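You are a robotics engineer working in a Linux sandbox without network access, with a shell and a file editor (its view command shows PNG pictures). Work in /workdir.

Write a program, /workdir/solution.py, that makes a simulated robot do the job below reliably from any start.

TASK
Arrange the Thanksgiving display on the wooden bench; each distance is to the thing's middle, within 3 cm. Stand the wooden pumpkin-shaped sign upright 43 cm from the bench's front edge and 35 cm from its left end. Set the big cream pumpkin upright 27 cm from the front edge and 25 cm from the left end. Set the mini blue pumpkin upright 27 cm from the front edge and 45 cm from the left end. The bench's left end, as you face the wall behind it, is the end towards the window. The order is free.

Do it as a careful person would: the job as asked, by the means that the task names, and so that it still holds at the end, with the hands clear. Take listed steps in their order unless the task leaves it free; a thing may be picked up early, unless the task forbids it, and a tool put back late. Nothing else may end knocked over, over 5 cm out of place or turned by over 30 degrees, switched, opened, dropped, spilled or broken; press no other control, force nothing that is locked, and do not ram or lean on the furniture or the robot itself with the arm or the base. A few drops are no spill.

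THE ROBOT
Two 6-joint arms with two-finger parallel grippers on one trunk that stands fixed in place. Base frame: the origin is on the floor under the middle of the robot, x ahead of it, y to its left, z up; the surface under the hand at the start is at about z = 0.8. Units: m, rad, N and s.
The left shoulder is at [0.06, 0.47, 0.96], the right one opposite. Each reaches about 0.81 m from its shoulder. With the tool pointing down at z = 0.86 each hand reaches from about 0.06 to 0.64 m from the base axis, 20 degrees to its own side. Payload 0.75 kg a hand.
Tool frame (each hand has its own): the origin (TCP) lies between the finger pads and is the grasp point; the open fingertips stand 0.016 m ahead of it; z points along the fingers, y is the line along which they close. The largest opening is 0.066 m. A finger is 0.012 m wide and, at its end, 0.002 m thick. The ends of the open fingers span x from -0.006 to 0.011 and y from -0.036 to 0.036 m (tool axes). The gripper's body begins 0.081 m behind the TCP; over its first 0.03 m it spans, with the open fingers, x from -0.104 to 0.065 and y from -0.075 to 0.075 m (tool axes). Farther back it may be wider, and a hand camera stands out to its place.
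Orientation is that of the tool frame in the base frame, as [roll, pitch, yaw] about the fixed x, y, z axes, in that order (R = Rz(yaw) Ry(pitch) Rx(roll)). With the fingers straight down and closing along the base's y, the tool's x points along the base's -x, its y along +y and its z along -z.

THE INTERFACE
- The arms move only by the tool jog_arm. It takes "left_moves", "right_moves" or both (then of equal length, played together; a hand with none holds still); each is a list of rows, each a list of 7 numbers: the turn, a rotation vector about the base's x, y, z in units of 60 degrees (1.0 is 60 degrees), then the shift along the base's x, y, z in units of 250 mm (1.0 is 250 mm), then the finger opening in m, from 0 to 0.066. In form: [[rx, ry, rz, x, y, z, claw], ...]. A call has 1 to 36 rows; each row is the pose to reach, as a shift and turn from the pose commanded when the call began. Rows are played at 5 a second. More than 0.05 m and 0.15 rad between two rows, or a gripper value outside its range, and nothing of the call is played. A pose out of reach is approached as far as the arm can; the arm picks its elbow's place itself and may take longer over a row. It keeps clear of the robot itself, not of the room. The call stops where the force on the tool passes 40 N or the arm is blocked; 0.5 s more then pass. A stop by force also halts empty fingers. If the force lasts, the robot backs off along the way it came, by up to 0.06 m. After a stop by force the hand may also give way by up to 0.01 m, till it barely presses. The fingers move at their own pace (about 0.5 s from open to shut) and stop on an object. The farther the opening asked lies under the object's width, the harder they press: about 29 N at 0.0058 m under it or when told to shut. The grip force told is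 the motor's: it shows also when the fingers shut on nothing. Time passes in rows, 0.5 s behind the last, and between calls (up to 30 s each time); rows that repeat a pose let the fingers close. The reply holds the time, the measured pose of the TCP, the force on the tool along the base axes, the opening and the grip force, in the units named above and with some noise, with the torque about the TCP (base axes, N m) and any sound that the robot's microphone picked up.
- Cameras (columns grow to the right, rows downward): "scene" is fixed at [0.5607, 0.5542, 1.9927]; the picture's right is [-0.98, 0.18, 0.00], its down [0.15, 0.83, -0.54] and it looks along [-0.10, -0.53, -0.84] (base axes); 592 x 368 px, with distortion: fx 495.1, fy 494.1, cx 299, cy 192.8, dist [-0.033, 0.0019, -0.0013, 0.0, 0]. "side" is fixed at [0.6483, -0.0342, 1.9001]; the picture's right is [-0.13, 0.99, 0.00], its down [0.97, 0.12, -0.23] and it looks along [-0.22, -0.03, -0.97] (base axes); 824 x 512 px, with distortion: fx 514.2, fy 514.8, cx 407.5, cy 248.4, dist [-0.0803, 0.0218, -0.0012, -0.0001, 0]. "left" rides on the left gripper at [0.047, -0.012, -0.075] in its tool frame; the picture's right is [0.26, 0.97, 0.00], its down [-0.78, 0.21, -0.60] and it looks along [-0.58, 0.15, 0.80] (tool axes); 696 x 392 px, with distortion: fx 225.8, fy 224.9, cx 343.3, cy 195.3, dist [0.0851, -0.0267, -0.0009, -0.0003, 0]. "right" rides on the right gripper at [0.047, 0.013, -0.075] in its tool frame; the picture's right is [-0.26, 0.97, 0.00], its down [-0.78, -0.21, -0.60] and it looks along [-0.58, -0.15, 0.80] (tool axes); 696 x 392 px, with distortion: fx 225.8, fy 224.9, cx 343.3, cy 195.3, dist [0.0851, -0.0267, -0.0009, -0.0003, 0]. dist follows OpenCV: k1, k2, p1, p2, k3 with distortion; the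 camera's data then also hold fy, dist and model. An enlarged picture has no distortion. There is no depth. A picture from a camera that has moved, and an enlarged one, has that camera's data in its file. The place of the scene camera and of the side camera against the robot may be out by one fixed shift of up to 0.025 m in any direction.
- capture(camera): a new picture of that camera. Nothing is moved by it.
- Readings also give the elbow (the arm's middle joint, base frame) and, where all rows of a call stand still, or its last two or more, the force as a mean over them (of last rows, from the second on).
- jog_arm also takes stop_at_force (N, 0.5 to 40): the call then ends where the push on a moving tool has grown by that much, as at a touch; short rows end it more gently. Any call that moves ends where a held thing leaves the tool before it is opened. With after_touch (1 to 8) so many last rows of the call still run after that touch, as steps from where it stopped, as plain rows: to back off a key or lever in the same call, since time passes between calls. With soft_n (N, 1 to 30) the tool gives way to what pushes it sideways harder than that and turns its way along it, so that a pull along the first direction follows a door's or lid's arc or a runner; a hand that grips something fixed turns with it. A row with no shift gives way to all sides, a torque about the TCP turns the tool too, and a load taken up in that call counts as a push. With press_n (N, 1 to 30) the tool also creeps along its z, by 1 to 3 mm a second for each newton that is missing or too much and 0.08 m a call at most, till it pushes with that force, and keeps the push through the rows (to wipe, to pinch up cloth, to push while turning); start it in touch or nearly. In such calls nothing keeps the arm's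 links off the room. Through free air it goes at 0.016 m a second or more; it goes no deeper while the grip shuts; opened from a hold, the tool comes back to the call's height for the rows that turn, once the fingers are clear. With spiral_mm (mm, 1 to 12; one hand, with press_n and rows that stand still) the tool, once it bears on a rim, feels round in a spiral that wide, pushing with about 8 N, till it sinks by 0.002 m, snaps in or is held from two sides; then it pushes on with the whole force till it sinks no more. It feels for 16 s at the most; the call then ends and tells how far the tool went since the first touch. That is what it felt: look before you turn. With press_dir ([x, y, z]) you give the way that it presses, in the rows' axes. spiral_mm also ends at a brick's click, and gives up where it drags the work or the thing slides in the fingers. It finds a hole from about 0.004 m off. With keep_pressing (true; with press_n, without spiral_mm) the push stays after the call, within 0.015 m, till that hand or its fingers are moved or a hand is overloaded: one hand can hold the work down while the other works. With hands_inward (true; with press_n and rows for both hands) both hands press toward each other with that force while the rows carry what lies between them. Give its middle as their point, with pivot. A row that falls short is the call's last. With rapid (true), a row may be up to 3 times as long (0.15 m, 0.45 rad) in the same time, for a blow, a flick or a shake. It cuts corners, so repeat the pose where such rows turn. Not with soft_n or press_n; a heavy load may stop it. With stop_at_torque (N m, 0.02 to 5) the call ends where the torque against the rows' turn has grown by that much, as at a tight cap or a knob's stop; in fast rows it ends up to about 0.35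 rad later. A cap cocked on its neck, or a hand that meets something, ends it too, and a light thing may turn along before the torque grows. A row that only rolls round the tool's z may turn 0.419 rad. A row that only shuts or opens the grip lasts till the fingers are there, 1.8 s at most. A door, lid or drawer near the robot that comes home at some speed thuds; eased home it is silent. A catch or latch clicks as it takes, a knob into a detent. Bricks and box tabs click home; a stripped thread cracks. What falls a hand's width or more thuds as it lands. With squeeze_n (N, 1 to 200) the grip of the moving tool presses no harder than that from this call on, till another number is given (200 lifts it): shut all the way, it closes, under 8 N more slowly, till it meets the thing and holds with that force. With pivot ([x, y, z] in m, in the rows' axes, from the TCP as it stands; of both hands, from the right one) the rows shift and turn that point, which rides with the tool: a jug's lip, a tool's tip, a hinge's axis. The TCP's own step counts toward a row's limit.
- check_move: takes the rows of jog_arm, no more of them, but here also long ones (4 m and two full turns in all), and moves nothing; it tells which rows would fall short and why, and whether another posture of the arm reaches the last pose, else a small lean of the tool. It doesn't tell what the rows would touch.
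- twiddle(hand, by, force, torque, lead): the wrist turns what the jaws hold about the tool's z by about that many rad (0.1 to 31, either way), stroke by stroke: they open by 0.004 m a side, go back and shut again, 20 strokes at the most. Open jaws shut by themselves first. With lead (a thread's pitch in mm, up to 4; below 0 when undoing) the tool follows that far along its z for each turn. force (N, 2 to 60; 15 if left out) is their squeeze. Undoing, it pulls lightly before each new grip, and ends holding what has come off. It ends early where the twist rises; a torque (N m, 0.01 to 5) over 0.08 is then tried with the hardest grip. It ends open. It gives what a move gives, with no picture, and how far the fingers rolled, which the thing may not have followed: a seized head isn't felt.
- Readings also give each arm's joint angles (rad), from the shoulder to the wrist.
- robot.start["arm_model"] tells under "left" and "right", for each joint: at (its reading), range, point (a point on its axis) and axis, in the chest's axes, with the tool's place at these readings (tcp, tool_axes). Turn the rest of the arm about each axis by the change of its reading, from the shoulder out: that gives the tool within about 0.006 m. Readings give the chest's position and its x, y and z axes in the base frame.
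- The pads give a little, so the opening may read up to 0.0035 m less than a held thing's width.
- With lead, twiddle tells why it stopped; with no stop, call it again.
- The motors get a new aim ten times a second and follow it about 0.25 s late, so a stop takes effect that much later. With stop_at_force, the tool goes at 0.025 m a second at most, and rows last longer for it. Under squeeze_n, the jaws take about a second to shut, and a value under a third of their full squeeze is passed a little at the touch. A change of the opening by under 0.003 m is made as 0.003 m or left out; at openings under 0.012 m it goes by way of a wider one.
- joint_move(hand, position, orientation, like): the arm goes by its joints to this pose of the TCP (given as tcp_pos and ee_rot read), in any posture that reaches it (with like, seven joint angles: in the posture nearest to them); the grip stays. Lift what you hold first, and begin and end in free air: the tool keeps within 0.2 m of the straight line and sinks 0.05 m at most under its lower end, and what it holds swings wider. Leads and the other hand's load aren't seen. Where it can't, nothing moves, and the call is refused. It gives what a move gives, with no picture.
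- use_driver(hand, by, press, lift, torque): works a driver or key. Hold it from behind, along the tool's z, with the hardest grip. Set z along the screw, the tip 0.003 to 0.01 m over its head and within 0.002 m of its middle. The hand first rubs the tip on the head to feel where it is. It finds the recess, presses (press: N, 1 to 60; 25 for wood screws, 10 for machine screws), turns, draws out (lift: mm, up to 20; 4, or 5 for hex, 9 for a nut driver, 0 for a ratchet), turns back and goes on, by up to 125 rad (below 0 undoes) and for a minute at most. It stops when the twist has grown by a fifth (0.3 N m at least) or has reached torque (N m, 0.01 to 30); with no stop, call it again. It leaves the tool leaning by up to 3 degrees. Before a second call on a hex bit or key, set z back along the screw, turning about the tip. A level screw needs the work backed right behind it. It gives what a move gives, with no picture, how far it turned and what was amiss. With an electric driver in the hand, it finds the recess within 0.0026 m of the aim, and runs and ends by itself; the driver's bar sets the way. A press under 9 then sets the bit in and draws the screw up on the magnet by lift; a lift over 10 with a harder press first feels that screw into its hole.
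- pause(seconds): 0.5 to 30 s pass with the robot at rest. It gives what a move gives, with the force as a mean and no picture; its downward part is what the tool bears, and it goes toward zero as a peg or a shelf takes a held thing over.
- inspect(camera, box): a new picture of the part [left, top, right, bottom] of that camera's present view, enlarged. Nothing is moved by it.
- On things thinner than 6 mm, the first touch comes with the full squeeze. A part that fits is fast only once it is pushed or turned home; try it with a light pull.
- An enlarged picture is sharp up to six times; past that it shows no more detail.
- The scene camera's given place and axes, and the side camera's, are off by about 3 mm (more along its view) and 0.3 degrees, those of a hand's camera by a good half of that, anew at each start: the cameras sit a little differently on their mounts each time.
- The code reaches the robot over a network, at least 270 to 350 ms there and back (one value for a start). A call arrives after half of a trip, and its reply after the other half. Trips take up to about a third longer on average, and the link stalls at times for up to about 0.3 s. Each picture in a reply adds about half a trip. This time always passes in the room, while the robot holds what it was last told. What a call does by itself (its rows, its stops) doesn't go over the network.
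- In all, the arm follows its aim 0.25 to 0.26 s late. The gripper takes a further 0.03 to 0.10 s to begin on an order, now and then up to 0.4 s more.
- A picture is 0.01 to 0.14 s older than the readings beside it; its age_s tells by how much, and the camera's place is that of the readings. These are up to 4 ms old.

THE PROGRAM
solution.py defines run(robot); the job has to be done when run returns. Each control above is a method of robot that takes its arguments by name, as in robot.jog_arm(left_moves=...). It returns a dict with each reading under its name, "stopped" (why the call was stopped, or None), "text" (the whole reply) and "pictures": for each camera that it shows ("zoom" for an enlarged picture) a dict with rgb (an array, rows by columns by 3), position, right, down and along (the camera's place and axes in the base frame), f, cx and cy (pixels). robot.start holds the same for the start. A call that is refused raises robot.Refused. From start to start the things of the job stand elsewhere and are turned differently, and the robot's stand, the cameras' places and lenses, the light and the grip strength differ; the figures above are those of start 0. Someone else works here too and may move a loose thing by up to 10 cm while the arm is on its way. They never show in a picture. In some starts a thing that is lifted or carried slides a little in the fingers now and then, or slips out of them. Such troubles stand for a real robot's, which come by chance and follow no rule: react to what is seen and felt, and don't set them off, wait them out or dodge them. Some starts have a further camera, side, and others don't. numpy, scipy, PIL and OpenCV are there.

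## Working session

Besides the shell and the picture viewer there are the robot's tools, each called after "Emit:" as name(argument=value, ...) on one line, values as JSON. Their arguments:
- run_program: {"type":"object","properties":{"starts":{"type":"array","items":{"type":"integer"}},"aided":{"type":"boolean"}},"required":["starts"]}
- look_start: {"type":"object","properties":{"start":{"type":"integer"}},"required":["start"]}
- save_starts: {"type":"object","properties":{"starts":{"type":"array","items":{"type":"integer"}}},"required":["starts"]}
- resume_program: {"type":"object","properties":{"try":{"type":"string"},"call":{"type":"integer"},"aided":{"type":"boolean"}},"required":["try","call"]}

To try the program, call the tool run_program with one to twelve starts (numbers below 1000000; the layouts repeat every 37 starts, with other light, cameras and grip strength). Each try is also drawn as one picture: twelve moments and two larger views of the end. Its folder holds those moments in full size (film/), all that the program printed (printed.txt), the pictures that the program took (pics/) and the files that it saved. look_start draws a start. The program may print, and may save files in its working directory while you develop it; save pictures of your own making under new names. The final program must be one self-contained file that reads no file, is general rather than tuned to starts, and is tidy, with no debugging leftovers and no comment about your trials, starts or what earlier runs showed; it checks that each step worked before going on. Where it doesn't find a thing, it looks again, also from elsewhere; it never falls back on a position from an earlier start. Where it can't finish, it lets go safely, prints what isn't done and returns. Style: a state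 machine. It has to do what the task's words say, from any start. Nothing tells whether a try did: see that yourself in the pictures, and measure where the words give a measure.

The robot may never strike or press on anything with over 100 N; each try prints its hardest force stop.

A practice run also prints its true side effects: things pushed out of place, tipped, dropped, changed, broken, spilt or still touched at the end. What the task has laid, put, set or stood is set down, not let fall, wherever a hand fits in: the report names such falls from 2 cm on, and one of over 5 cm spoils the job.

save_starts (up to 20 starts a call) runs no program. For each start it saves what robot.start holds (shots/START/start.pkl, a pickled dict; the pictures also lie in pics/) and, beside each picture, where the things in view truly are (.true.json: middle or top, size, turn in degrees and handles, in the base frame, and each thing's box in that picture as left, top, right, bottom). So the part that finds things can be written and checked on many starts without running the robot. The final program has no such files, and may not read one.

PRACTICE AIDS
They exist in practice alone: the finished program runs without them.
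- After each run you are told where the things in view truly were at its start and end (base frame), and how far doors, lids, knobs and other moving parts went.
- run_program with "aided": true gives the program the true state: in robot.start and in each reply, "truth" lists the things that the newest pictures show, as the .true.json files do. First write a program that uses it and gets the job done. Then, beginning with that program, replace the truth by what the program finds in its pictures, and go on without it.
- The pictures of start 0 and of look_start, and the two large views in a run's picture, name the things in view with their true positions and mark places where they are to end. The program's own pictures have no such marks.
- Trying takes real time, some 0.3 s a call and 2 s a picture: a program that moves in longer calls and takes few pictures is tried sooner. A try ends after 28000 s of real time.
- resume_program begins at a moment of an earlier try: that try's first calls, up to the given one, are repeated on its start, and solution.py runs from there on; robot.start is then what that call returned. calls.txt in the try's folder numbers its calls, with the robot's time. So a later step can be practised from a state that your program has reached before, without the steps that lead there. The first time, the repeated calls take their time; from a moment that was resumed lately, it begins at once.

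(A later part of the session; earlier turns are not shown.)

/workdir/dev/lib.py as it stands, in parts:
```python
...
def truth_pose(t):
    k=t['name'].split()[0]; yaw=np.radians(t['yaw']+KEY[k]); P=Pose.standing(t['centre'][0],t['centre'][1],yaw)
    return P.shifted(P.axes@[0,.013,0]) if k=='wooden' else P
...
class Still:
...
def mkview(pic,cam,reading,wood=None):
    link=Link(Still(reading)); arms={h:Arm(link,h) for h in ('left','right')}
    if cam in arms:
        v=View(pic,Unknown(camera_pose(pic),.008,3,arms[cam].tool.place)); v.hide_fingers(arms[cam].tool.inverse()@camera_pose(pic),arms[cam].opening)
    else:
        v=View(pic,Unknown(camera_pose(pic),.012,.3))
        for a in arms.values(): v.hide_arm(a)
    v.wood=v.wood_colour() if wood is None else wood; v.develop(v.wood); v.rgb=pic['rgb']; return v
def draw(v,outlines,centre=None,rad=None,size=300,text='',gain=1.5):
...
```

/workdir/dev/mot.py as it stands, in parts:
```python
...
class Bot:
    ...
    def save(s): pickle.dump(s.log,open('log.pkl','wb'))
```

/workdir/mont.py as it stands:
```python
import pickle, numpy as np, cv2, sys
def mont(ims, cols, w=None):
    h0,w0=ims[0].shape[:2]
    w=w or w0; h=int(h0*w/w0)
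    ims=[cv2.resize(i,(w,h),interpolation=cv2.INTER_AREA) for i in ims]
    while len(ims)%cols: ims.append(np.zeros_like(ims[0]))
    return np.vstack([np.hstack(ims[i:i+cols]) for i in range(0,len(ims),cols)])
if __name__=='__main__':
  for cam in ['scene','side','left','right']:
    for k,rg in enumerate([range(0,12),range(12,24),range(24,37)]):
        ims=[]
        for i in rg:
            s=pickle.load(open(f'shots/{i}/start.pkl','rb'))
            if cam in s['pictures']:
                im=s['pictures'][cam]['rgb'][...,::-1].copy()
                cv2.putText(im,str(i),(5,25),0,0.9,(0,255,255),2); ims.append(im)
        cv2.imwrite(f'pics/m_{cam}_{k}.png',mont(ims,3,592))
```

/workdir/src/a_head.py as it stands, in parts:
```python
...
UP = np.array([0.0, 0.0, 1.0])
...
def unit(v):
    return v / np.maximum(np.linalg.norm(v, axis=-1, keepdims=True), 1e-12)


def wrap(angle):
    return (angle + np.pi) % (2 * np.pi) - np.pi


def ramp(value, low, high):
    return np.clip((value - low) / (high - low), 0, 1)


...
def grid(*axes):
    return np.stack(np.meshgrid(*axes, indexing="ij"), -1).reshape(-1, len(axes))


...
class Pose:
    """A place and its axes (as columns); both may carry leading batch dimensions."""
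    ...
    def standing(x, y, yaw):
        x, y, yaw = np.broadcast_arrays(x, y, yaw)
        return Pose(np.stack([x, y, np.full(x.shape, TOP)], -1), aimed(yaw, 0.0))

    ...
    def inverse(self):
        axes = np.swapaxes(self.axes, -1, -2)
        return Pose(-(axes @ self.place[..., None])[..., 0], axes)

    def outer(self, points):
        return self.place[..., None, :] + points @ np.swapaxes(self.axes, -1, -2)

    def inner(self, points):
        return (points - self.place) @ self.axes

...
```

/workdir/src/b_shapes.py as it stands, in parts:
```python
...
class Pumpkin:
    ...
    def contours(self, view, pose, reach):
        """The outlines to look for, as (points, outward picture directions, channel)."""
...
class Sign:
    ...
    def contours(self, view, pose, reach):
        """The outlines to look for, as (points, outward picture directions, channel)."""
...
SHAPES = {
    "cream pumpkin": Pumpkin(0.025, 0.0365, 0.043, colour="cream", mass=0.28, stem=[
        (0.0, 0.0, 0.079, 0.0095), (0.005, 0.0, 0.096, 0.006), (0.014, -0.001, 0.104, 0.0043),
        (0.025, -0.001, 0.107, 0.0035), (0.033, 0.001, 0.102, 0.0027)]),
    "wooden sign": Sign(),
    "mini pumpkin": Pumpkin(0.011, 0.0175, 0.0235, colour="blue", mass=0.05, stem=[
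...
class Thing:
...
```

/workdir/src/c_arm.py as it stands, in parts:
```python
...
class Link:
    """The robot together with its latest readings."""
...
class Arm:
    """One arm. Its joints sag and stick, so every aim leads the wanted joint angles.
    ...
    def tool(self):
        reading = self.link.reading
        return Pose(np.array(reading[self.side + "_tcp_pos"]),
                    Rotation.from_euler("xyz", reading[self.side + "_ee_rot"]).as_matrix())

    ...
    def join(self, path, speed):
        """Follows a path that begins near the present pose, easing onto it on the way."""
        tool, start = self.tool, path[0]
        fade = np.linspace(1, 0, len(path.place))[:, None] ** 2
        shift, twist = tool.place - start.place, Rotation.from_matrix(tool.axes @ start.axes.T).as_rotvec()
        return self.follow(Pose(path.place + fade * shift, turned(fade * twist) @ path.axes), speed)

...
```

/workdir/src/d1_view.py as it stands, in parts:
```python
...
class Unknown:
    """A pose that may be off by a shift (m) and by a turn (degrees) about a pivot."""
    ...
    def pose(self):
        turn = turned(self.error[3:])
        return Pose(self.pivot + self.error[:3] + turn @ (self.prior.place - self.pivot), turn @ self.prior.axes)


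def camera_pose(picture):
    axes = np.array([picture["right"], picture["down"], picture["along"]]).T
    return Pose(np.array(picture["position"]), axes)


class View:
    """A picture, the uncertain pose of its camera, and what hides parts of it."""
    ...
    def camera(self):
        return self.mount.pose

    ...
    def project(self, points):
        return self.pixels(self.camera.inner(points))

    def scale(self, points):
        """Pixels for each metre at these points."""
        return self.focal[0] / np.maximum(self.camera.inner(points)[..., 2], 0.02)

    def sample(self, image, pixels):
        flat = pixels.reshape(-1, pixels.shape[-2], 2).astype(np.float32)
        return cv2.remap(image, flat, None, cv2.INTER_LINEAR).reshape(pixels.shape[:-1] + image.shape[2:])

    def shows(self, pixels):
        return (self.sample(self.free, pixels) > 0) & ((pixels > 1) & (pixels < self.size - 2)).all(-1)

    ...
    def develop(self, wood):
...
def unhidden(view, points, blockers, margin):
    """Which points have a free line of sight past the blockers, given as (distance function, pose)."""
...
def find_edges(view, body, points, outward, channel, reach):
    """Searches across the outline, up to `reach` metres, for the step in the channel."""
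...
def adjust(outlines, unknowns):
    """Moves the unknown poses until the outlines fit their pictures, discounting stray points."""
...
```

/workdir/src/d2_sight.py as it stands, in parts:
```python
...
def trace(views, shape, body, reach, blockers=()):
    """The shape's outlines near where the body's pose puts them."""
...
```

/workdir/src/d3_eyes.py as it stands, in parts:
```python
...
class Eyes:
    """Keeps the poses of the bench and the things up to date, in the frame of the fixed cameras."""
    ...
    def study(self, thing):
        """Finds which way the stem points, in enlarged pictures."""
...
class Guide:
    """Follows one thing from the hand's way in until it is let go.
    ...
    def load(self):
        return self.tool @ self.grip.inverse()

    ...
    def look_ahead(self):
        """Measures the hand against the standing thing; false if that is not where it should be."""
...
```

```bash
cd /workdir && ls runs/*/aheads.pkl 2>/dev/null | wc -l; ls runs/*/log.pkl 2>/dev/null | wc -l; ls runs/*/jogs.pkl | wc -l; ls runs/*/jogs.pkl | cut -d/ -f2 | cut -c1-3 | uniq -c | tr '\n' ' '; echo; cat dev/rerun.py; cat dev/stops.py; cat runs/036_start5015/pics/033_left.json; df -h /workdir | tail -1; nproc; free -g | head -2
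```

```text
37
83
113
      6 016       6 017       6 020       8 022       6 023      12 024       6 025       6 026       6 027      12 028      11 029       4 032       6 033       6 034      12 036 
"""Replays a traced run against src/*.py: checks that the commands are the same, and shows memory."""
import sys,glob,pickle,time,tracemalloc,resource,numpy as np
RUN=sys.argv[1]
exec(''.join(open(f).read() for f in sorted(glob.glob('/workdir/src/[a-f]*.py'))))
start,jogs=pickle.load(open(f'/workdir/runs/{RUN}/jogs.pkl','rb')); log=pickle.load(open(f'/workdir/runs/{RUN}/log.pkl','rb'))
calls={e['n']:e for e in jogs+log}
import json,os
from PIL import Image
pics={}
for c in ('scene','side'):
    f=f'/workdir/runs/{RUN}/pics/000_{c}'
    if os.path.exists(f+'.png'):
        d=json.load(open(f+'.json')); d['rgb']=np.array(Image.open(f+'.png').convert('RGB')); pics[c]=d
class R:
    class Refused(Exception): pass
    n=0; worst=0
    def jog_arm(s,**kw):
        s.n+=1; e=calls[s.n]; rows=np.array(list(kw.values())[0]); assert rows.shape==np.shape(e['rows']),(s.n,e['tag'])
        s.worst=max(s.worst,np.abs(rows-e['rows']).max()); return e['r']
    def capture(s,camera):
        s.n+=1; e=calls[s.n]; assert e['cam']==camera; return {'pictures':{camera:e['pic']}}
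    def inspect(s,camera,box):
        s.n+=1; e=calls[s.n]; assert e['cam']==camera and e['zoom']; return {'pictures':{'zoom':e['pic']}}
r=R(); r.start={**start,'pictures':pics}
base=resource.getrusage(0).ru_maxrss//1024
if len(sys.argv)>2: tracemalloc.start()
job=Job(r); state=job.survey; peak={}; cpu={}
while state:
    name=state.__name__; tracemalloc.reset_peak(); t0=time.process_time(); state=state()
    peak[name]=max(peak.get(name,0),tracemalloc.get_traced_memory()[1]>>20); cpu[name]=round(max(cpu.get(name,0),time.process_time()-t0),1)
print(RUN,'calls',r.n,'of',len(calls),'worst row difference',r.worst,'rss over base',resource.getrusage(0).ru_maxrss//1024-base)
print('peak MB',peak); print('cpu',cpu,round(time.process_time()))
from lib import *
from collections import Counter
# force stops by state, span and direction:  stops.py PREFIX...
rows=[]
for pre in sys.argv[1:]:
  for d in sorted(glob.glob(f'/workdir/runs/{pre}*')):
    try: start,J=pickle.load(open(d+'/jogs.pkl','rb'))
    except Exception as e: continue
    prev=start
    for j in J:
        link=Link(Still(prev)); a=Arm(link,j['side']); R=np.array(j['rows']); t=a.tool
        end=Pose(t.place+R[-1,3:6]*.25,turned(R[-1,:3]*np.radians(60))@t.axes)
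        s0=np.linalg.norm(a.wrist(t)); s1=np.linalg.norm(a.wrist(end))
        st=j['r']['stopped'] or ''
        loaded=j['tag'] in('lift','carry','level','set_down') and j['thing'] and j['thing'].split()[0]
        rows.append((d.split('/')[-1],j['n'],j['tag'],j['side'],loaded or '-',s0,s1,'passed' in st,st))
        prev=j['r']
print(len(rows),Counter((r[2],r[4]) for r in rows if r[7]))
print(Counter(r[8][:80].split('):')[-1] for r in rows if r[8] and not r[7]))
for load in('wooden','cream','-'):
  for name,test in(('in',lambda r:r[6]<r[5]-.002),('out',lambda r:r[6]>r[5]+.002),('flat',lambda r:abs(r[6]-r[5])<=.002)):
    o=''
    for lo,hi in zip([.4,.48,.5,.52,.535,.55,.565],[.48,.5,.52,.535,.55,.565,.61]):
        s=[r for r in rows if r[4]==load and test(r) and lo<=max(r[5],r[6])<hi]
        o+=f' {lo}:{sum(r[7] for r in s)}/{len(s)}'
    print(load,name,o)
print(Counter((r[0],r[3]) for r in rows if r[7]))
{"position": [0.3679, 0.0976, 1.0305], "right": [0.9153, -0.386, -0.1151], "down": [-0.082, -0.4581, 0.8851], "along": [-0.3944, -0.8007, -0.4509], "f": 225.8, "cx": 343.3, "cy": 195.3, "fy": 224.9, "dist": [0.0851, -0.0267, -0.0009, -0.0003, 0], "model": "radial", "age_s": 0.119}/dev/vda        252G   30G   52G  37% /
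2
               total        used        free      shared  buff/cache   available
Mem:               3           0           3           0           0           3
```

```bash
cd /workdir/dev && python3 stops.py 024 025 026 027 028 029 032 036 2>&1 | cut -c1-400; python3 - <<'E'
import pickle,glob
n=0
for f in sorted(glob.glob('/workdir/runs/*/aheads.pkl')):
    a=pickle.load(open(f,'rb')); c=[h for h in a if h['name'].startswith('cream')]; n+=len(c)
print(n); print(c[0].keys(), c[0]['looks'][0].keys(), c[0]['looks'][0]['entry'].keys())
E
cat holds.py | head -40
```

```text
10531 Counter({('carry', 'wooden'): 50, ('level', 'wooden'): 3, ('align', '-'): 1})
Counter({' the held thing left the tool; the commanded pose ': 30, ' the held thing left the tool; the commanded pose i': 12})
wooden in  0.4:0/91 0.48:0/41 0.5:2/38 0.52:6/26 0.535:12/40 0.55:9/25 0.565:5/14
wooden out  0.4:0/199 0.48:0/120 0.5:0/179 0.52:0/168 0.535:1/150 0.55:0/81 0.565:0/29
wooden flat  0.4:0/142 0.48:0/78 0.5:5/115 0.52:3/156 0.535:6/171 0.55:2/134 0.565:2/71
cream in  0.4:0/83 0.48:0/57 0.5:0/43 0.52:0/13 0.535:0/2 0.55:0/0 0.565:0/0
cream out  0.4:0/108 0.48:0/60 0.5:0/49 0.52:0/14 0.535:0/3 0.55:0/0 0.565:0/0
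cream flat  0.4:0/207 0.48:0/127 0.5:0/75 0.52:0/9 0.535:0/6 0.55:0/0 0.565:0/0
- in  0.4:0/662 0.48:0/299 0.5:0/253 0.52:0/387 0.535:0/101 0.55:0/309 0.565:0/73
- out  0.4:0/693 0.48:0/504 0.5:0/281 0.52:0/366 0.535:0/243 0.55:0/321 0.565:0/2
- flat  0.4:0/1053 0.48:1/213 0.5:0/245 0.52:0/161 0.535:0/87 0.55:0/44 0.565:0/36
Counter({('036_start5012', 'left'): 16, ('024_start3106', 'right'): 10, ('026_start3207', 'right'): 7, ('027_start3209', 'right'): 4, ('024_start3106', 'left'): 3, ('026_start3202', 'right'): 3, ('024_start3110', 'left'): 2, ('032_start4013', 'left'): 2, ('036_start5000', 'right'): 2, ('027_start3210', 'right'): 1, ('028_start3121', 'left'): 1, ('029_start3127', 'right'): 1, ('032_start4010', 'rig
54
dict_keys(['name', 'side', 'grip', 'wood', 'pose', 'mounts', 'things', 'looks', 'bench', 'loads']) dict_keys(['entry', 'tool', 'pose', 'ok']) dict_keys(['n', 'tag', 'cam', 'zoom', 'pic', 'truth', 'last', 'thing'])
# replays aided runs with their own code, and saves the state at the start of every hold:  holds.py PREFIX...
import sys,glob,pickle,os,io,contextlib,numpy as np
class Out(Exception): pass
class Fake:
    class Refused(Exception): pass
    def __init__(s,d):
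        s.start,J=pickle.load(open(d+'/jogs.pkl','rb')); s.J={j['n']:j for j in J}
        s.L={l['n']:l for l in pickle.load(open(d+'/log.pkl','rb'))}; s.n=0
        import json,cv2
        s.start['pictures']={}
        for f in glob.glob(d+'/pics/000_*.json'):
            c=f.split('000_')[-1][:-5]
            if '.' in c: continue
            p=json.load(open(f)); p=p.get('camera_data',p); p['rgb']=cv2.imread(f[:-4]+'png')[...,::-1].copy(); s.start['pictures'][c]=p
    def jog_arm(s,**k):
        s.n+=1
        if s.n not in s.J: raise Out
        return s.J[s.n]['r']
    def capture(s,camera):
        s.n+=1
        if s.n not in s.L or s.L[s.n]['cam']!=camera: raise Out
        return {'pictures':{camera:s.L[s.n]['pic']}}
    def inspect(s,camera,box):
        s.n+=1
        if s.n not in s.L: raise Out
        return {'pictures':{'zoom':s.L[s.n]['pic']}}
P=lambda p:(p.place.copy(),p.axes.copy())
for d in sorted(sum([glob.glob(f'/workdir/runs/{p}*') for p in sys.argv[1:]],[])):
    if os.path.exists(d+'/holds.pkl'): continue
    src=open(d+'/solution.py').read(); no_side='NO_SIDE=True' in src
    import types; M=types.ModuleType('m'); sys.modules['m']=M; exec(src.split('# ---- development tracing')[0],M.__dict__)
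    R=Fake(d)
    if no_side: R.start['pictures'].pop('side')
    holds=[]; old=M.Guide.look_at_load
    def new(g):
        if not hasattr(g,'rec'):
            g.rec=dict(name=g.thing.name,side=g.arm.side,shift=g.shift.copy(),twist=g.twist.copy(),grip=P(g.grip),wood=dict(g.eyes.wood),pose=P(g.thing.pose),
               mounts={c:(P(m.prior),m.error.copy()) for c,m in g.eyes.mounts.items()},things={t.name:P(t.pose) for t in g.eyes.things if t.pose},looks=[],bench=P(g.eyes.bench)); holds.append(g.rec)
        n=R.n; r=old(g); g.rec['looks'].append(dict(entries=[R.L[i] for i in range(n+1,R.n+1)],load=P(g.load),ok=r)); return r
    M.Guide.look_at_load=new
```

```bash
cd /workdir && python3 - <<'E'
from PIL import Image,ImageDraw
d='runs/036_start5015/pics/'
fs=['024_zoom','033_left','035_left','042_left']
M=Image.new('RGB',(1600,400))
for i,f in enumerate(fs):
    im=Image.open(d+f+'.png').convert('RGB')
    if 'left' in f: im=im.crop((190,0,510,320))
    M.paste(im.resize((400,400)),(400*i,0))
M.save('pics/h.png')
E
```

```text
(no output)
```

View /workdir/pics/h.png

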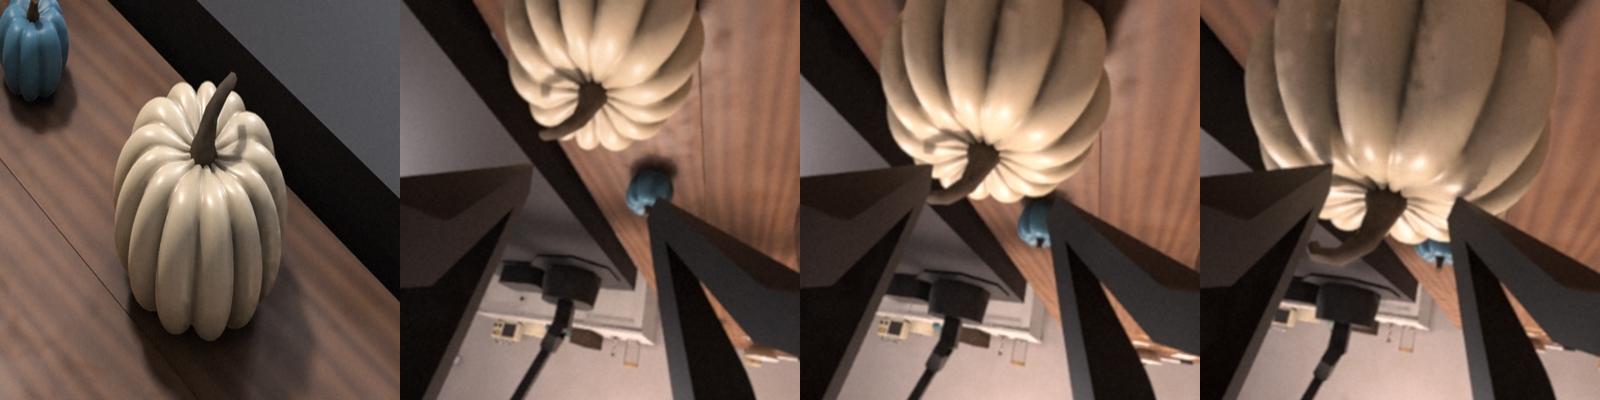

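```bash
cd /workdir/dev && cat > mkstem.py <<'E'
# collects the enlarged and first hand pictures of the cream pumpkin from traced runs
from lib import *
import json,os
def pic(f):
    p=json.load(open(f)); p['file']=f[:-4]+'png'; return p
def rgb(p): return {**p,'rgb':cv2.imread(p['file'])[...,::-1].copy()}
out=[]
for d in sorted(glob.glob('/workdir/runs/*')):
    if not os.path.exists(d+'/jogs.pkl') or not os.path.exists(d+'/pics/001_left.json'): continue
    start,J=pickle.load(open(d+'/jogs.pkl','rb')); J={j['n']:j for j in J}
    calls=[l.split() for l in open(d+'/calls.txt') if l.strip()]
    P={int(os.path.basename(f)[:3]):f for f in glob.glob(d+'/pics/*.json') if 'true' not in f and not os.path.basename(f).startswith('000')}
    ns=[int(c[0]) for c in calls if c[3]!='jog_arm']
    if len(ns)!=len(P) or set(J)!={int(c[0]) for c in calls if c[3]=='jog_arm'} : print('skip',d); continue
    P=dict(zip(ns,[P[k] for k in sorted(P)]))
    wood={}
    for c,f in (('scene','000_scene'),('side','000_side'),('left','001_left'),('right','002_right')):
        f=f'{d}/pics/{f}.json'
        if os.path.exists(f): wood[c]=mkview(rgb(pic(f)),c,start).wood
    place={c:np.array(pic(f'{d}/pics/000_{c}.json')['position']) for c in('scene','side') if c in wood}
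    last=None; zooms=[]; used=False
    for n in range(1,len(calls)+1):
        if n in J: last=J[n]; used=False; continue
        if last is None or 'cream' not in last['truth']: continue
        p=pic(P[n]); cam=P[n].split('_')[-1][:-5]; t=last['truth']['cream']
        if t['tilt']>5: continue
        if cam=='zoom':
            c=min(place,key=lambda c:np.linalg.norm(place[c]-p['position']))
            loc=camera_pose(p).inner(np.array(t['centre'])); 
            if np.linalg.norm(loc[:2])<9 :
                h,w=cv2.imread(p['file']).shape[:2]; px=np.array([p['cx'],p['cy']])+p['f']*loc[:2]/loc[2]
                if np.linalg.norm(px-[w/2,h/2])<.2*w and w/p['f']*loc[2]<.23: zooms.append(dict(cam=c,pic=p,reading=last['r'],truth=last['truth']))
        elif cam in('left','right') and last['tag']=='approach' and not used:
            used=True
            if last['thing'].startswith('cream'):
                out.append(dict(run=d[14:],n=n,wood=wood,side=cam,pic=p,reading=last['r'],truth=last['truth'],zooms=list({z['cam']:z for z in zooms}.values())))
            zooms=[]
print(len(out),sum(len(o['zooms']) for o in out))
pickle.dump(out,open('stem.pkl','wb'))
E
python3 mkstem.py
```

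```text
skip /workdir/runs/017_start35
skip /workdir/runs/025_start3202
skip /workdir/runs/034_start4031
196 1
```

```bash
cd /workdir/dev && cat ../runs/036_start5015/pics/024_zoom.json; echo; python3 -c "
import cv2;print(cv2.imread('../runs/036_start5015/pics/024_zoom.png').shape)"; sed -i 's/w\/p\[.f.\]\*loc\[2\]<.23/w\/p["f"]*loc[2]<.27/' mkstem.py; grep -n "loc\[2\]<" mkstem.py
```

```text
{"position": [0.8328, 0.3849, 1.4854], "right": [-0.7365, 0.6764, 0.0], "down": [0.4366, 0.4754, -0.7638], "along": [-0.5167, -0.5626, -0.6454], "f": 1838.7, "cx": 50.0, "cy": 54.9, "age_s": 0.095}
(373, 592, 3)
32:                if np.linalg.norm(px-[w/2,h/2])<.2*w and w/p["f"]*loc[2]<.27: zooms.append(dict(cam=c,pic=p,reading=last['r'],truth=last['truth']))
```

```bash
cd /workdir/dev && sed -i 's/np.linalg.norm(px-\[w\/2,h\/2\])<.2\*w and w\/p\["f"\]\*loc\[2\]<.27/np.linalg.norm(px-[w\/2,h\/2])<.25*w and h\/p["f"]*loc[2]<.26/' mkstem.py && python3 mkstem.py && cat > stem1.py <<'E'
# heading errors of Eyes.study on the collected enlargements, from each camera alone and from both
from lib import *
D=pickle.load(open('stem.pkl','rb'))
def rgb(p): return {**p,'rgb':cv2.imread(p['file'])[...,::-1].copy()}
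shape=SHAPES['cream pumpkin']; rng=np.random.default_rng(0)
class E(Eyes):
    def __init__(s,views,things): s.v=views; s.things=things
    def enlarged_views(s,t): return s.v
def view_of(o,z):
    """the view, with its mount shifted so that the true body fits, as after the survey"""
    v=mkview(rgb(z['pic']),z['cam'],z['reading'],o['wood'][z['cam']]); true=truth_pose(z['truth']['cream'])
    mount=Unknown(v.camera,.012,0); v.mount=mount
    for reach in(.025,.015,.008,.005):
        adjust([find_edges(v,Unknown(true,0,0),*shape.contours(v,true,.01)[0],reach)],[mount])
    return v,true
if __name__=='__main__':
  res={'scene':[],'side':[],'both':[]}; tiles=[]
  for o in D[int(sys.argv[1])::int(sys.argv[2])]:
    V={z['cam']:view_of(o,z) for z in o['zooms']}
    for key in res:
        cams=['scene','side'] if key=='both' else [key]
        if not all(c in V for c in cams): continue
        true=V[cams[0]][1]; t=Thing('cream pumpkin',shape,Pose.standing(*(true.place[:2]+rng.normal(0,.002,2)),rng.uniform(-3,3)))
        E([V[c][0] for c in cams],[t]).study(t); e=np.degrees(wrap(t.pose.yaw-true.yaw)); res[key].append(e)
        if abs(e)>25 and key!='both':
            v=V[key][0]; tiles.append(draw(v,trace([v],shape,Unknown.standing(t.pose),.003),true.place+.08*UP,.06,200,f"{o['run'][-9:]} {key} {e:.0f}",1.2))
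  for k,e in res.items():
    e=np.abs(e); print(k,len(e),'median',np.median(e).round(1),'>15:',(e>15).sum(),'>30:',(e>30).sum(),'>60:',(e>60).sum())
  tiles=tiles[:40]
  if tiles:
    tiles+=[np.zeros_like(tiles[0])]*(-len(tiles)%8); cv2.imwrite('/workdir/pics/stem1.png',np.vstack([np.hstack(tiles[i:i+8]) for i in range(0,len(tiles),8)]))
E
time python3 stem1.py 0 1
```

```text
skip /workdir/runs/017_start35
skip /workdir/runs/025_start3202
skip /workdir/runs/034_start4031
196 336
scene 191 median 6.5 >15: 67 >30: 39 >60: 29
side 145 median 2.1 >15: 13 >30: 4 >60: 4
both 140 median 1.8 >15: 5 >30: 1 >60: 0
real	1m21.258s
user	1m20.046s
sys	0m0.325s
```

View /workdir/pics/stem1.png

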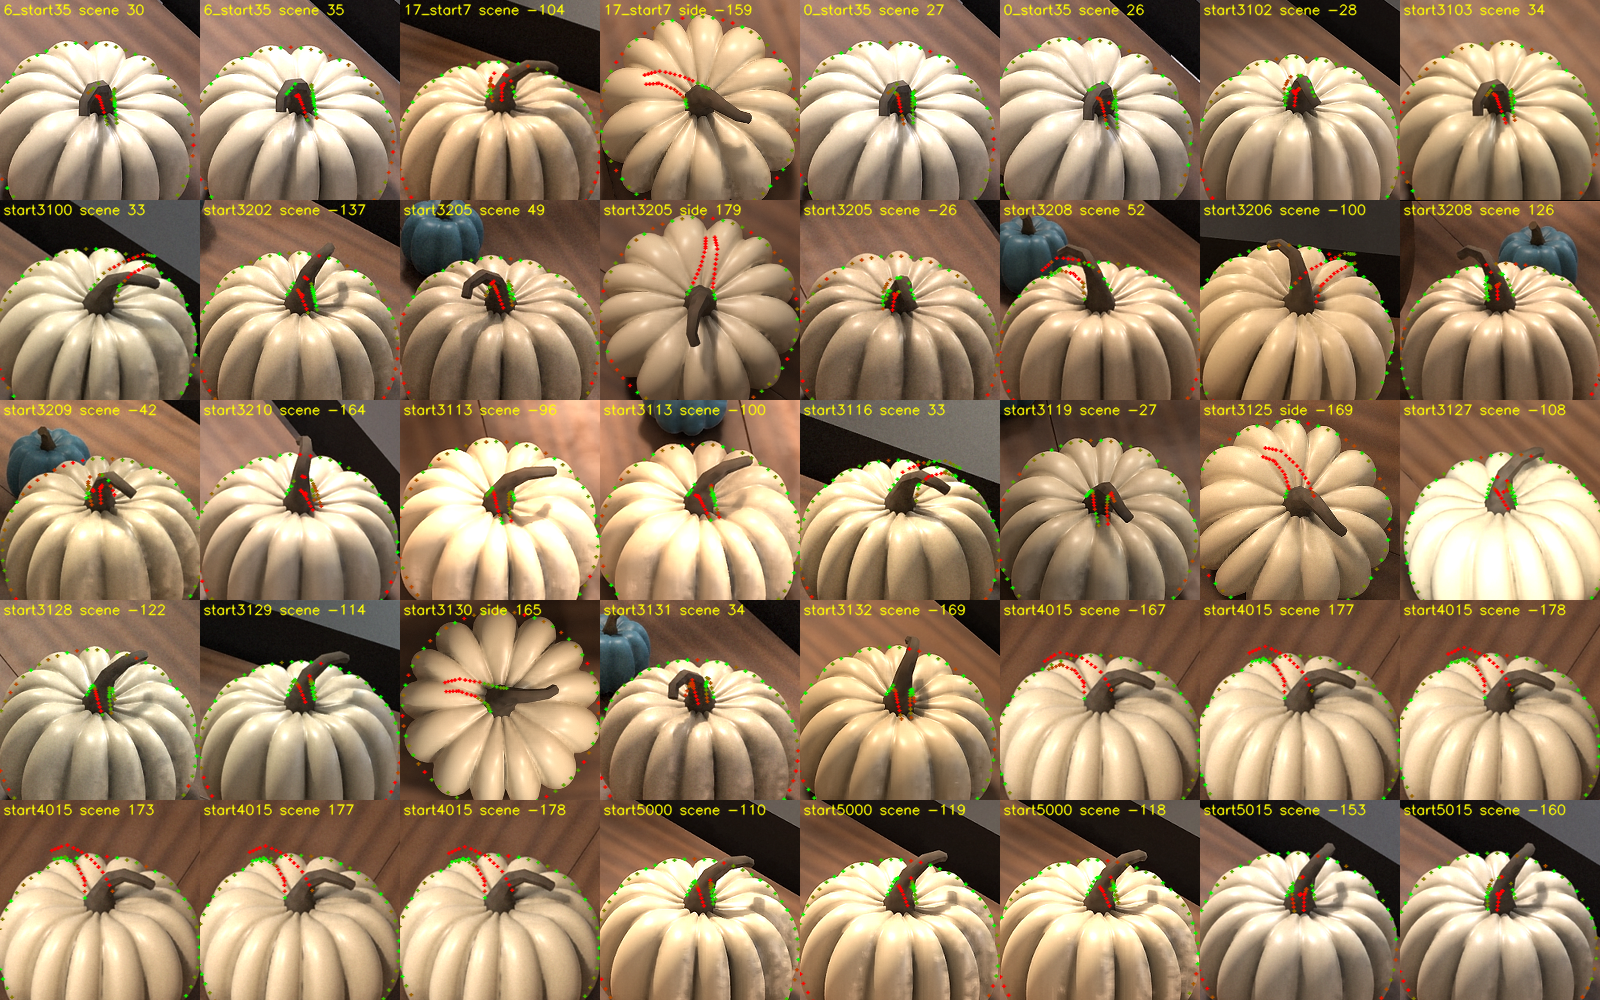

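```bash
cd /workdir/dev && cat > stem2.py <<'E'
from stem1 import *
import matplotlib; matplotlib.use('Agg'); import matplotlib.pyplot as plt
S=[];B=[];O=[];tiles=[]
for o in D[::2]:
    for z in o['zooms']:
        v,true=view_of(o,z); c=v.colour-v.wood
        where=np.linspace(.5,3.5,14); chain=np.stack([np.interp(where,np.arange(5),col) for col in shape.stem.T],-1)
        s=v.sample(c,v.project(true.outer(chain[:,:3])))
        a=np.linspace(0,2*np.pi,30); ring=np.c_[.03*np.cos(a),.03*np.sin(a),0*a+.085]
        b=v.sample(c,v.project(true.outer(ring)))
        S.append(np.median(s,0)); B.append(np.median(b,0))
        ring=np.c_[.085*np.cos(a),.085*np.sin(a),0*a+.06]; O.append(v.sample(c,v.project(true.outer(ring)))[::4])
S,B,O=np.array(S),np.array(B),np.vstack(O)
np.set_printoptions(precision=2)
for n,a in(('stem',S),('body',B),('stem-body',S-B),('out',O)): print(n,'\n',np.percentile(a,[1,10,50,90,99],axis=0).T)
f,ax=plt.subplots(1,2,figsize=(14,6))
for a,c in((O,'g'),(B,'y'),(S,'k')): ax[0].scatter(a[:,0],a[:,2],s=6,c=c); ax[1].scatter(a[:,0],a[:,1]-a[:,0],s=6,c=c)
ax[0].set_xlabel('red');ax[0].set_ylabel('light');ax[1].set_ylabel('yellow'); ax[0].set_xlim(-.7,.3); ax[1].set_xlim(-.7,.3); plt.savefig('/workdir/pics/stem2.png')
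E
python3 -c "import matplotlib" 2>&1; python3 stem2.py
```

```text
Traceback (most recent call last):
  File "<string>", line 1, in <module>
    import matplotlib
ModuleNotFoundError: No module named 'matplotlib'Traceback (most recent call last):
  File "/workdir/dev/stem2.py", line 2, in <module>
    import matplotlib; matplotlib.use('Agg'); import matplotlib.pyplot as plt
    ^^^^^^^^^^^^^^^^^
ModuleNotFoundError: No module named 'matplotlib'
```

```bash
cd /workdir/dev && sed -i '/matplotlib/d; /^f,ax=/,$d' stem2.py && cat >> stem2.py <<'E'
im=np.full((600,1400,3),255,np.uint8)
for a,c in((O,(0,160,0)),(B,(0,180,230)),(S,(0,0,0))):
    for r,g,l in a:
        cv2.circle(im,(int((r+.7)*700),int(300-(l+.5)*130)),2,c,-1); cv2.circle(im,(700+int((r+.7)*700),int(400-(g-r)*800)),2,c,-1)
cv2.putText(im,'red vs light | red vs yellow; black stem, orange body, green around',(10,20),0,.6,(0,0,0))
cv2.imwrite('/workdir/pics/stem2.png',im)
E
python3 stem2.py
```

```text
stem 
 [[-0.19 -0.17 -0.14 -0.11 -0.08]
 [-0.13 -0.09 -0.05 -0.02  0.03]
 [-1.08 -0.79 -0.33  0.    0.08]]
body 
 [[-0.3  -0.24 -0.22 -0.2  -0.17]
 [-0.13 -0.11 -0.08 -0.06 -0.04]
 [ 0.54  0.61  0.73  0.84  0.91]]
stem-body 
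 [[ 0.04  0.06  0.07  0.1   0.21]
 [-0.02  0.    0.03  0.05  0.11]
 [-1.78 -1.51 -1.03 -0.81 -0.74]]
out 
 [[-0.29 -0.13 -0.03  0.03  0.08]
 [-0.27 -0.12 -0.03  0.06  0.13]
 [-1.99 -1.08 -0.18  0.14  0.34]]
```

View /workdir/pics/stem2.png

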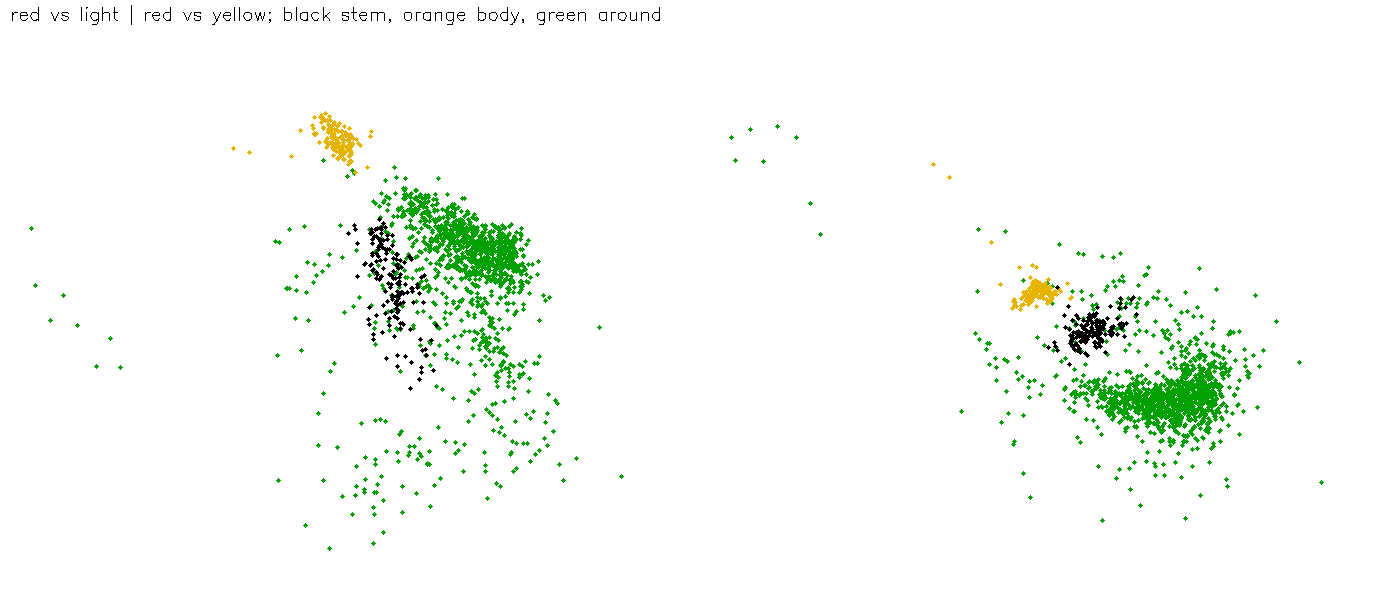

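```bash
cd /workdir/dev && cat > mkstem2.py <<'E'
# caches small crops around the stem, with the camera as the program would have it
from stem1 import *
import copy
class G(Guide):
    pass
class FakeEyes(Eyes):
    def __init__(s,link,wood,pic): s.link=link; s.wood=dict(wood); link.picture=lambda c:pic
    def developed(s,c,v): s.view=super().developed(c,v); return s.view
def small(v,true):
    c=v.project(true.place[None]+.09*UP)[0]; r=.075*v.scale(true.place[None]+.09*UP)[0]
    x0,y0=np.maximum(c-r,0).astype(int); x1,y1=(c+r).astype(int)
    return dict(cam=(v.camera.place,v.camera.axes),focal=v.focal,centre=v.centre-[x0,y0],dist=v.distortion,rgb=v.rgb[y0:y1,x0:x1].copy(),free=v.free[y0:y1,x0:x1].copy(),wood=v.wood)
out=[]
for o in D:
    rec=dict(run=o['run'],views={})
    for z in o['zooms']:
        v,true=view_of(o,z); rec['views'][z['cam']]=(small(v,true),(true.place,true.axes))
    true=truth_pose(o['truth']['cream']); link=Link(Still(o['reading'])); arm=Arm(link,o['side']); p=rgb(o['pic'])
    eyes=FakeEyes(link,o['wood'],p)
    for key,yaw in(('hand',true.yaw+rng.uniform(-np.pi,np.pi)),('handok',true.yaw+rng.normal(0,.08))):
        t=Thing('cream pumpkin',shape,Pose.standing(*true.place[:2],yaw)); g=Guide(eyes,arm,t,None); hand=[]
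        ok=g.look_ahead()
        if ok:
            v=eyes.view; cam=arm.tool.inverse()@camera_pose(p); v.mount=Unknown(g.tool@cam,0,0); v.rgb=p['rgb']; v.wood=o['wood'][o['side']]
            rec['views'][key]=(small(v,true),(true.place,true.axes))
    out.append(rec)
pickle.dump(out,open('stem2.pkl','wb'))
from collections import Counter; print(Counter(k for r in out for k in r['views']))
E
time python3 mkstem2.py
cat > stem3.py <<'E'
from lib import *
D=pickle.load(open('stem2.pkl','rb')); shape=SHAPES['cream pumpkin']
def mk(s):
    v=View(dict(f=s['focal'][0],fy=s['focal'][1],cx=s['centre'][0],cy=s['centre'][1],dist=s['dist'],rgb=s['rgb']),Unknown(Pose(*s['cam']),0,0))
    v.free=s['free']; v.develop(s['wood']); v.rgb=s['rgb']; v.c=cv2.split((v.colour-s['wood']).astype(np.float32)); return v
V=[{k:(mk(s),Pose(*p)) for k,(s,p) in r['views'].items()} for r in D]
def scores(v,true,yaws,y0=.02,y1=.07,l0=.15,l1=.45,flank=.5,base=.3,shift=.003,wide=1.9,start=.3,pen=30,rw=0):
    red,green,light=v.c; ch=(ramp(green-red,y0,y1)*ramp(-light,-l1,-l0)).astype(np.float32)
    where=np.linspace(start,4,16); chain=np.stack([np.interp(where,np.arange(5),col) for col in shape.stem.T],-1)
    P=Pose.standing(true.place[0],true.place[1],yaws); pts=P.outer(chain[:,:3]); px=v.project(pts); sc=v.scale(pts)
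    run=np.gradient(px,axis=1); length=np.linalg.norm(run,axis=-1)/sc; across=unit(run)[...,::-1]*[1,-1]*(sc*(chain[:,3]+wide*.001+.001))[...,None]
    free=unhidden(v,pts.reshape(-1,3),[(shape.body_distance,true)],0).reshape(len(yaws),-1)
    sh=grid(*[np.arange(-shift,shift+1e-6,.001)]*2); px=px+sh[:,None,None]*sc[...,None]
    val=v.sample(ch,px)-flank*(v.sample(ch,px+across)+v.sample(ch,px-across))/2-base
    w=length*free*v.shows(px)*(chain[:,3]/.005)**rw
    return ((val*w).sum(-1)/.04-pen*np.linalg.norm(sh,axis=1)[:,None]).max(0)
Y=np.radians(np.arange(-180,180,6.))+.02
def test(show=False,**k):
    res={};tiles=[]
    for r,views in zip(D,V):
        S={key:scores(v,t,t.yaw+Y,**k) for key,(v,t) in views.items()}
        if 'side' in S and 'scene' in S: S['both']=S['side']+S['scene']
        if 'hand' in S and 'scene' in S: S['hand+scene']=S['hand']+S['scene']
        for key,s in S.items():
            e=np.degrees(Y[s.argmax()]); res.setdefault(key,[]).append(e)
            if show and abs(e)>20 and key in views:
                v,t=views[key]; p=Pose.standing(*t.place[:2],t.yaw+Y[s.argmax()])
                tiles.append(draw(v,trace([v],shape,Unknown.standing(p),.003),t.place+.08*UP,.06,200,f"{r['run'][-4:]} {key} {e:.0f} {s.max():.2f}",1.2))
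    print(k,' | '.join(f"{key} {np.median(np.abs(e)):.0f} {(np.abs(e)>15).sum()}/{(np.abs(e)>30).sum()}/{(np.abs(e)>60).sum()}" for key,e in sorted(res.items())),flush=True)
    if tiles:
        tiles=tiles[:40]; tiles+=[np.zeros_like(tiles[0])]*(-len(tiles)%8); cv2.imwrite('/workdir/pics/stem1.png',np.vstack([np.hstack(tiles[i:i+8]) for i in range(0,len(tiles),8)]))
if __name__=='__main__':
    test(True)
    for k in(dict(flank=0),dict(flank=1),dict(base=.1),dict(base=.5),dict(shift=.005),dict(shift=.001),dict(pen=10),dict(pen=60),dict(y0=0,y1=.05),dict(y0=.03,y1=.08),dict(l0=0,l1=.3),dict(l0=.3,l1=.55),dict(rw=1),dict(start=1)): test(**k)
E
time python3 stem3.py
```

```text
Counter({'hand': 196, 'handok': 196, 'scene': 191, 'side': 145})
{} both 1 0/0/0 | hand 5 29/9/8 | hand+scene 5 2/0/0 | handok 5 14/5/5 | scene 1 18/6/2 | side 1 1/0/0
{'flank': 0} both 1 1/0/0 | hand 5 34/17/17 | hand+scene 5 1/0/0 | handok 5 25/17/15 | scene 1 26/11/2 | side 1 6/0/0
{'flank': 1} both 1 0/0/0 | hand 5 33/7/5 | hand+scene 5 4/2/1 | handok 5 21/8/5 | scene 1 16/7/5 | side 1 6/3/3
{'base': 0.1} both 1 0/0/0 | hand 5 27/10/9 | hand+scene 5 3/1/1 | handok 5 18/10/7 | scene 1 22/9/3 | side 1 4/2/0
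{'base': 0.5} both 1 0/0/0 | hand 5 27/8/7 | hand+scene 5 1/0/0 | handok 5 15/7/7 | scene 1 18/6/0 | side 1 1/0/0
{'shift': 0.005} both 1 0/0/0 | hand 5 30/9/7 | hand+scene 5 2/0/0 | handok 5 17/5/5 | scene 1 18/6/2 | side 1 1/0/0
{'shift': 0.001} both 1 0/0/0 | hand 5 29/10/9 | hand+scene 5 5/1/0 | handok 5 17/10/8 | scene 1 18/6/2 | side 1 1/0/0
{'pen': 10} both 1 0/0/0 | hand 5 29/7/7 | hand+scene 5 3/0/0 | handok 5 18/6/6 | scene 5 14/3/2 | side 1 5/1/1
{'pen': 60} both 1 0/0/0 | hand 5 30/11/9 | hand+scene 1 2/0/0 | handok 5 18/10/7 | scene 1 17/6/2 | side 1 1/0/0
{'y0': 0, 'y1': 0.05} both 1 0/0/0 | hand 5 16/7/5 | hand+scene 1 2/1/1 | handok 5 9/5/4 | scene 1 13/3/1 | side 1 3/2/0
{'y0': 0.03, 'y1': 0.08} both 1 1/0/0 | hand 7 39/16/14 | hand+scene 5 6/1/0 | handok 5 32/18/15 | scene 5 21/6/2 | side 1 7/0/0
{'l0': 0, 'l1': 0.3} both 1 0/0/0 | hand 7 42/18/15 | hand+scene 5 6/2/0 | handok 5 20/8/7 | scene 1 13/4/0 | side 1 0/0/0
{'l0': 0.3, 'l1': 0.55} both 1 3/1/1 | hand 5 36/11/9 | hand+scene 5 3/1/1 | handok 5 31/12/7 | scene 1 22/9/6 | side 1 18/13/12
{'rw': 1} both 1 0/0/0 | hand 5 28/7/5 | hand+scene 5 5/2/1 | handok 5 19/8/7 | scene 1 22/10/3 | side 1 11/6/2
{'start': 1} both 1 0/0/0 | hand 5 30/15/13 | hand+scene 5 5/0/0 | handok 5 21/12/11 | scene 1 13/2/0 | side 1 0/0/0
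real	1m17.245s
user	1m13.098s
sys	0m2.395s

real	1m42.755s
user	1m19.034s
sys	0m8.758s
```

```bash
cd /workdir/dev && cat > stem4.py <<'E'
from stem3 import *
b=dict(y0=0,y1=.05,l0=.05,l1=.35,start=1,base=.5,pen=15,shift=.004)
test(True,**b)
for k in(dict(y0=-.02,y1=.03),dict(y0=.01,y1=.04),dict(start=.6),dict(flank=.8),dict(flank=.25),dict(base=.3),dict(base=.65),dict(l0=0,l1=.3),dict(l0=.15,l1=.35),dict(wide=3),dict(wide=1),dict(rw=.5),dict(shift=.003),dict(pen=30)): test(**{**b,**k})
E
time python3 stem4.py | sed 's/{.*}//' | cat -n
```

```text
     1	 both 1 0/0/0 | hand 5 18/9/8 | hand+scene 1 1/0/0 | handok 5 10/3/2 | scene 1 8/2/0 | side 1 0/0/0
     2	 both 1 0/0/0 | hand 5 17/9/8 | hand+scene 1 0/0/0 | handok 5 8/2/1 | scene 1 5/2/0 | side 1 0/0/0
     3	 both 1 0/0/0 | hand 5 15/7/7 | hand+scene 1 1/0/0 | handok 5 6/1/0 | scene 1 8/1/0 | side 1 0/0/0
     4	 both 1 0/0/0 | hand 5 16/4/4 | hand+scene 1 0/0/0 | handok 5 8/2/1 | scene 1 7/1/0 | side 1 0/0/0
     5	 both 1 0/0/0 | hand 5 19/7/6 | hand+scene 1 1/0/0 | handok 5 10/2/2 | scene 1 6/0/0 | side 1 0/0/0
     6	 both 1 0/0/0 | hand 5 21/14/13 | hand+scene 1 2/0/0 | handok 5 12/3/2 | scene 1 9/4/0 | side 1 0/0/0
     7	 both 1 0/0/0 | hand 5 14/6/6 | hand+scene 5 1/0/0 | handok 5 11/4/3 | scene 1 8/2/0 | side 1 0/0/0
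     8	 both 1 0/0/0 | hand 5 24/13/11 | hand+scene 1 0/0/0 | handok 5 12/4/4 | scene 1 8/3/0 | side 1 0/0/0
     9	 both 1 0/0/0 | hand 5 24/14/13 | hand+scene 1 0/0/0 | handok 5 15/4/4 | scene 1 8/2/0 | side 1 0/0/0
    10	 both 1 0/0/0 | hand 5 16/6/4 | hand+scene 1 0/0/0 | handok 5 8/3/3 | scene 1 13/0/0 | side 1 2/2/0
    11	 both 1 0/0/0 | hand 5 19/11/10 | hand+scene 5 2/0/0 | handok 5 10/6/3 | scene 1 8/0/0 | side 1 1/0/0
    12	 both 1 0/0/0 | hand 5 17/9/8 | hand+scene 1 1/0/0 | handok 5 5/1/0 | scene 1 13/4/0 | side 1 0/0/0
    13	 both 1 0/0/0 | hand 5 18/9/7 | hand+scene 1 0/0/0 | handok 5 7/0/0 | scene 1 9/3/0 | side 1 0/0/0
    14	 both 1 0/0/0 | hand 5 19/10/9 | hand+scene 1 1/0/0 | handok 5 10/3/3 | scene 1 8/2/0 | side 1 0/0/0
    15	 both 1 0/0/0 | hand 5 24/13/11 | hand+scene 1 0/0/0 | handok 5 10/5/4 | scene 1 7/2/0 | side 1 0/0/0
real	1m57.239s
user	1m37.835s
sys	0m7.021s
```

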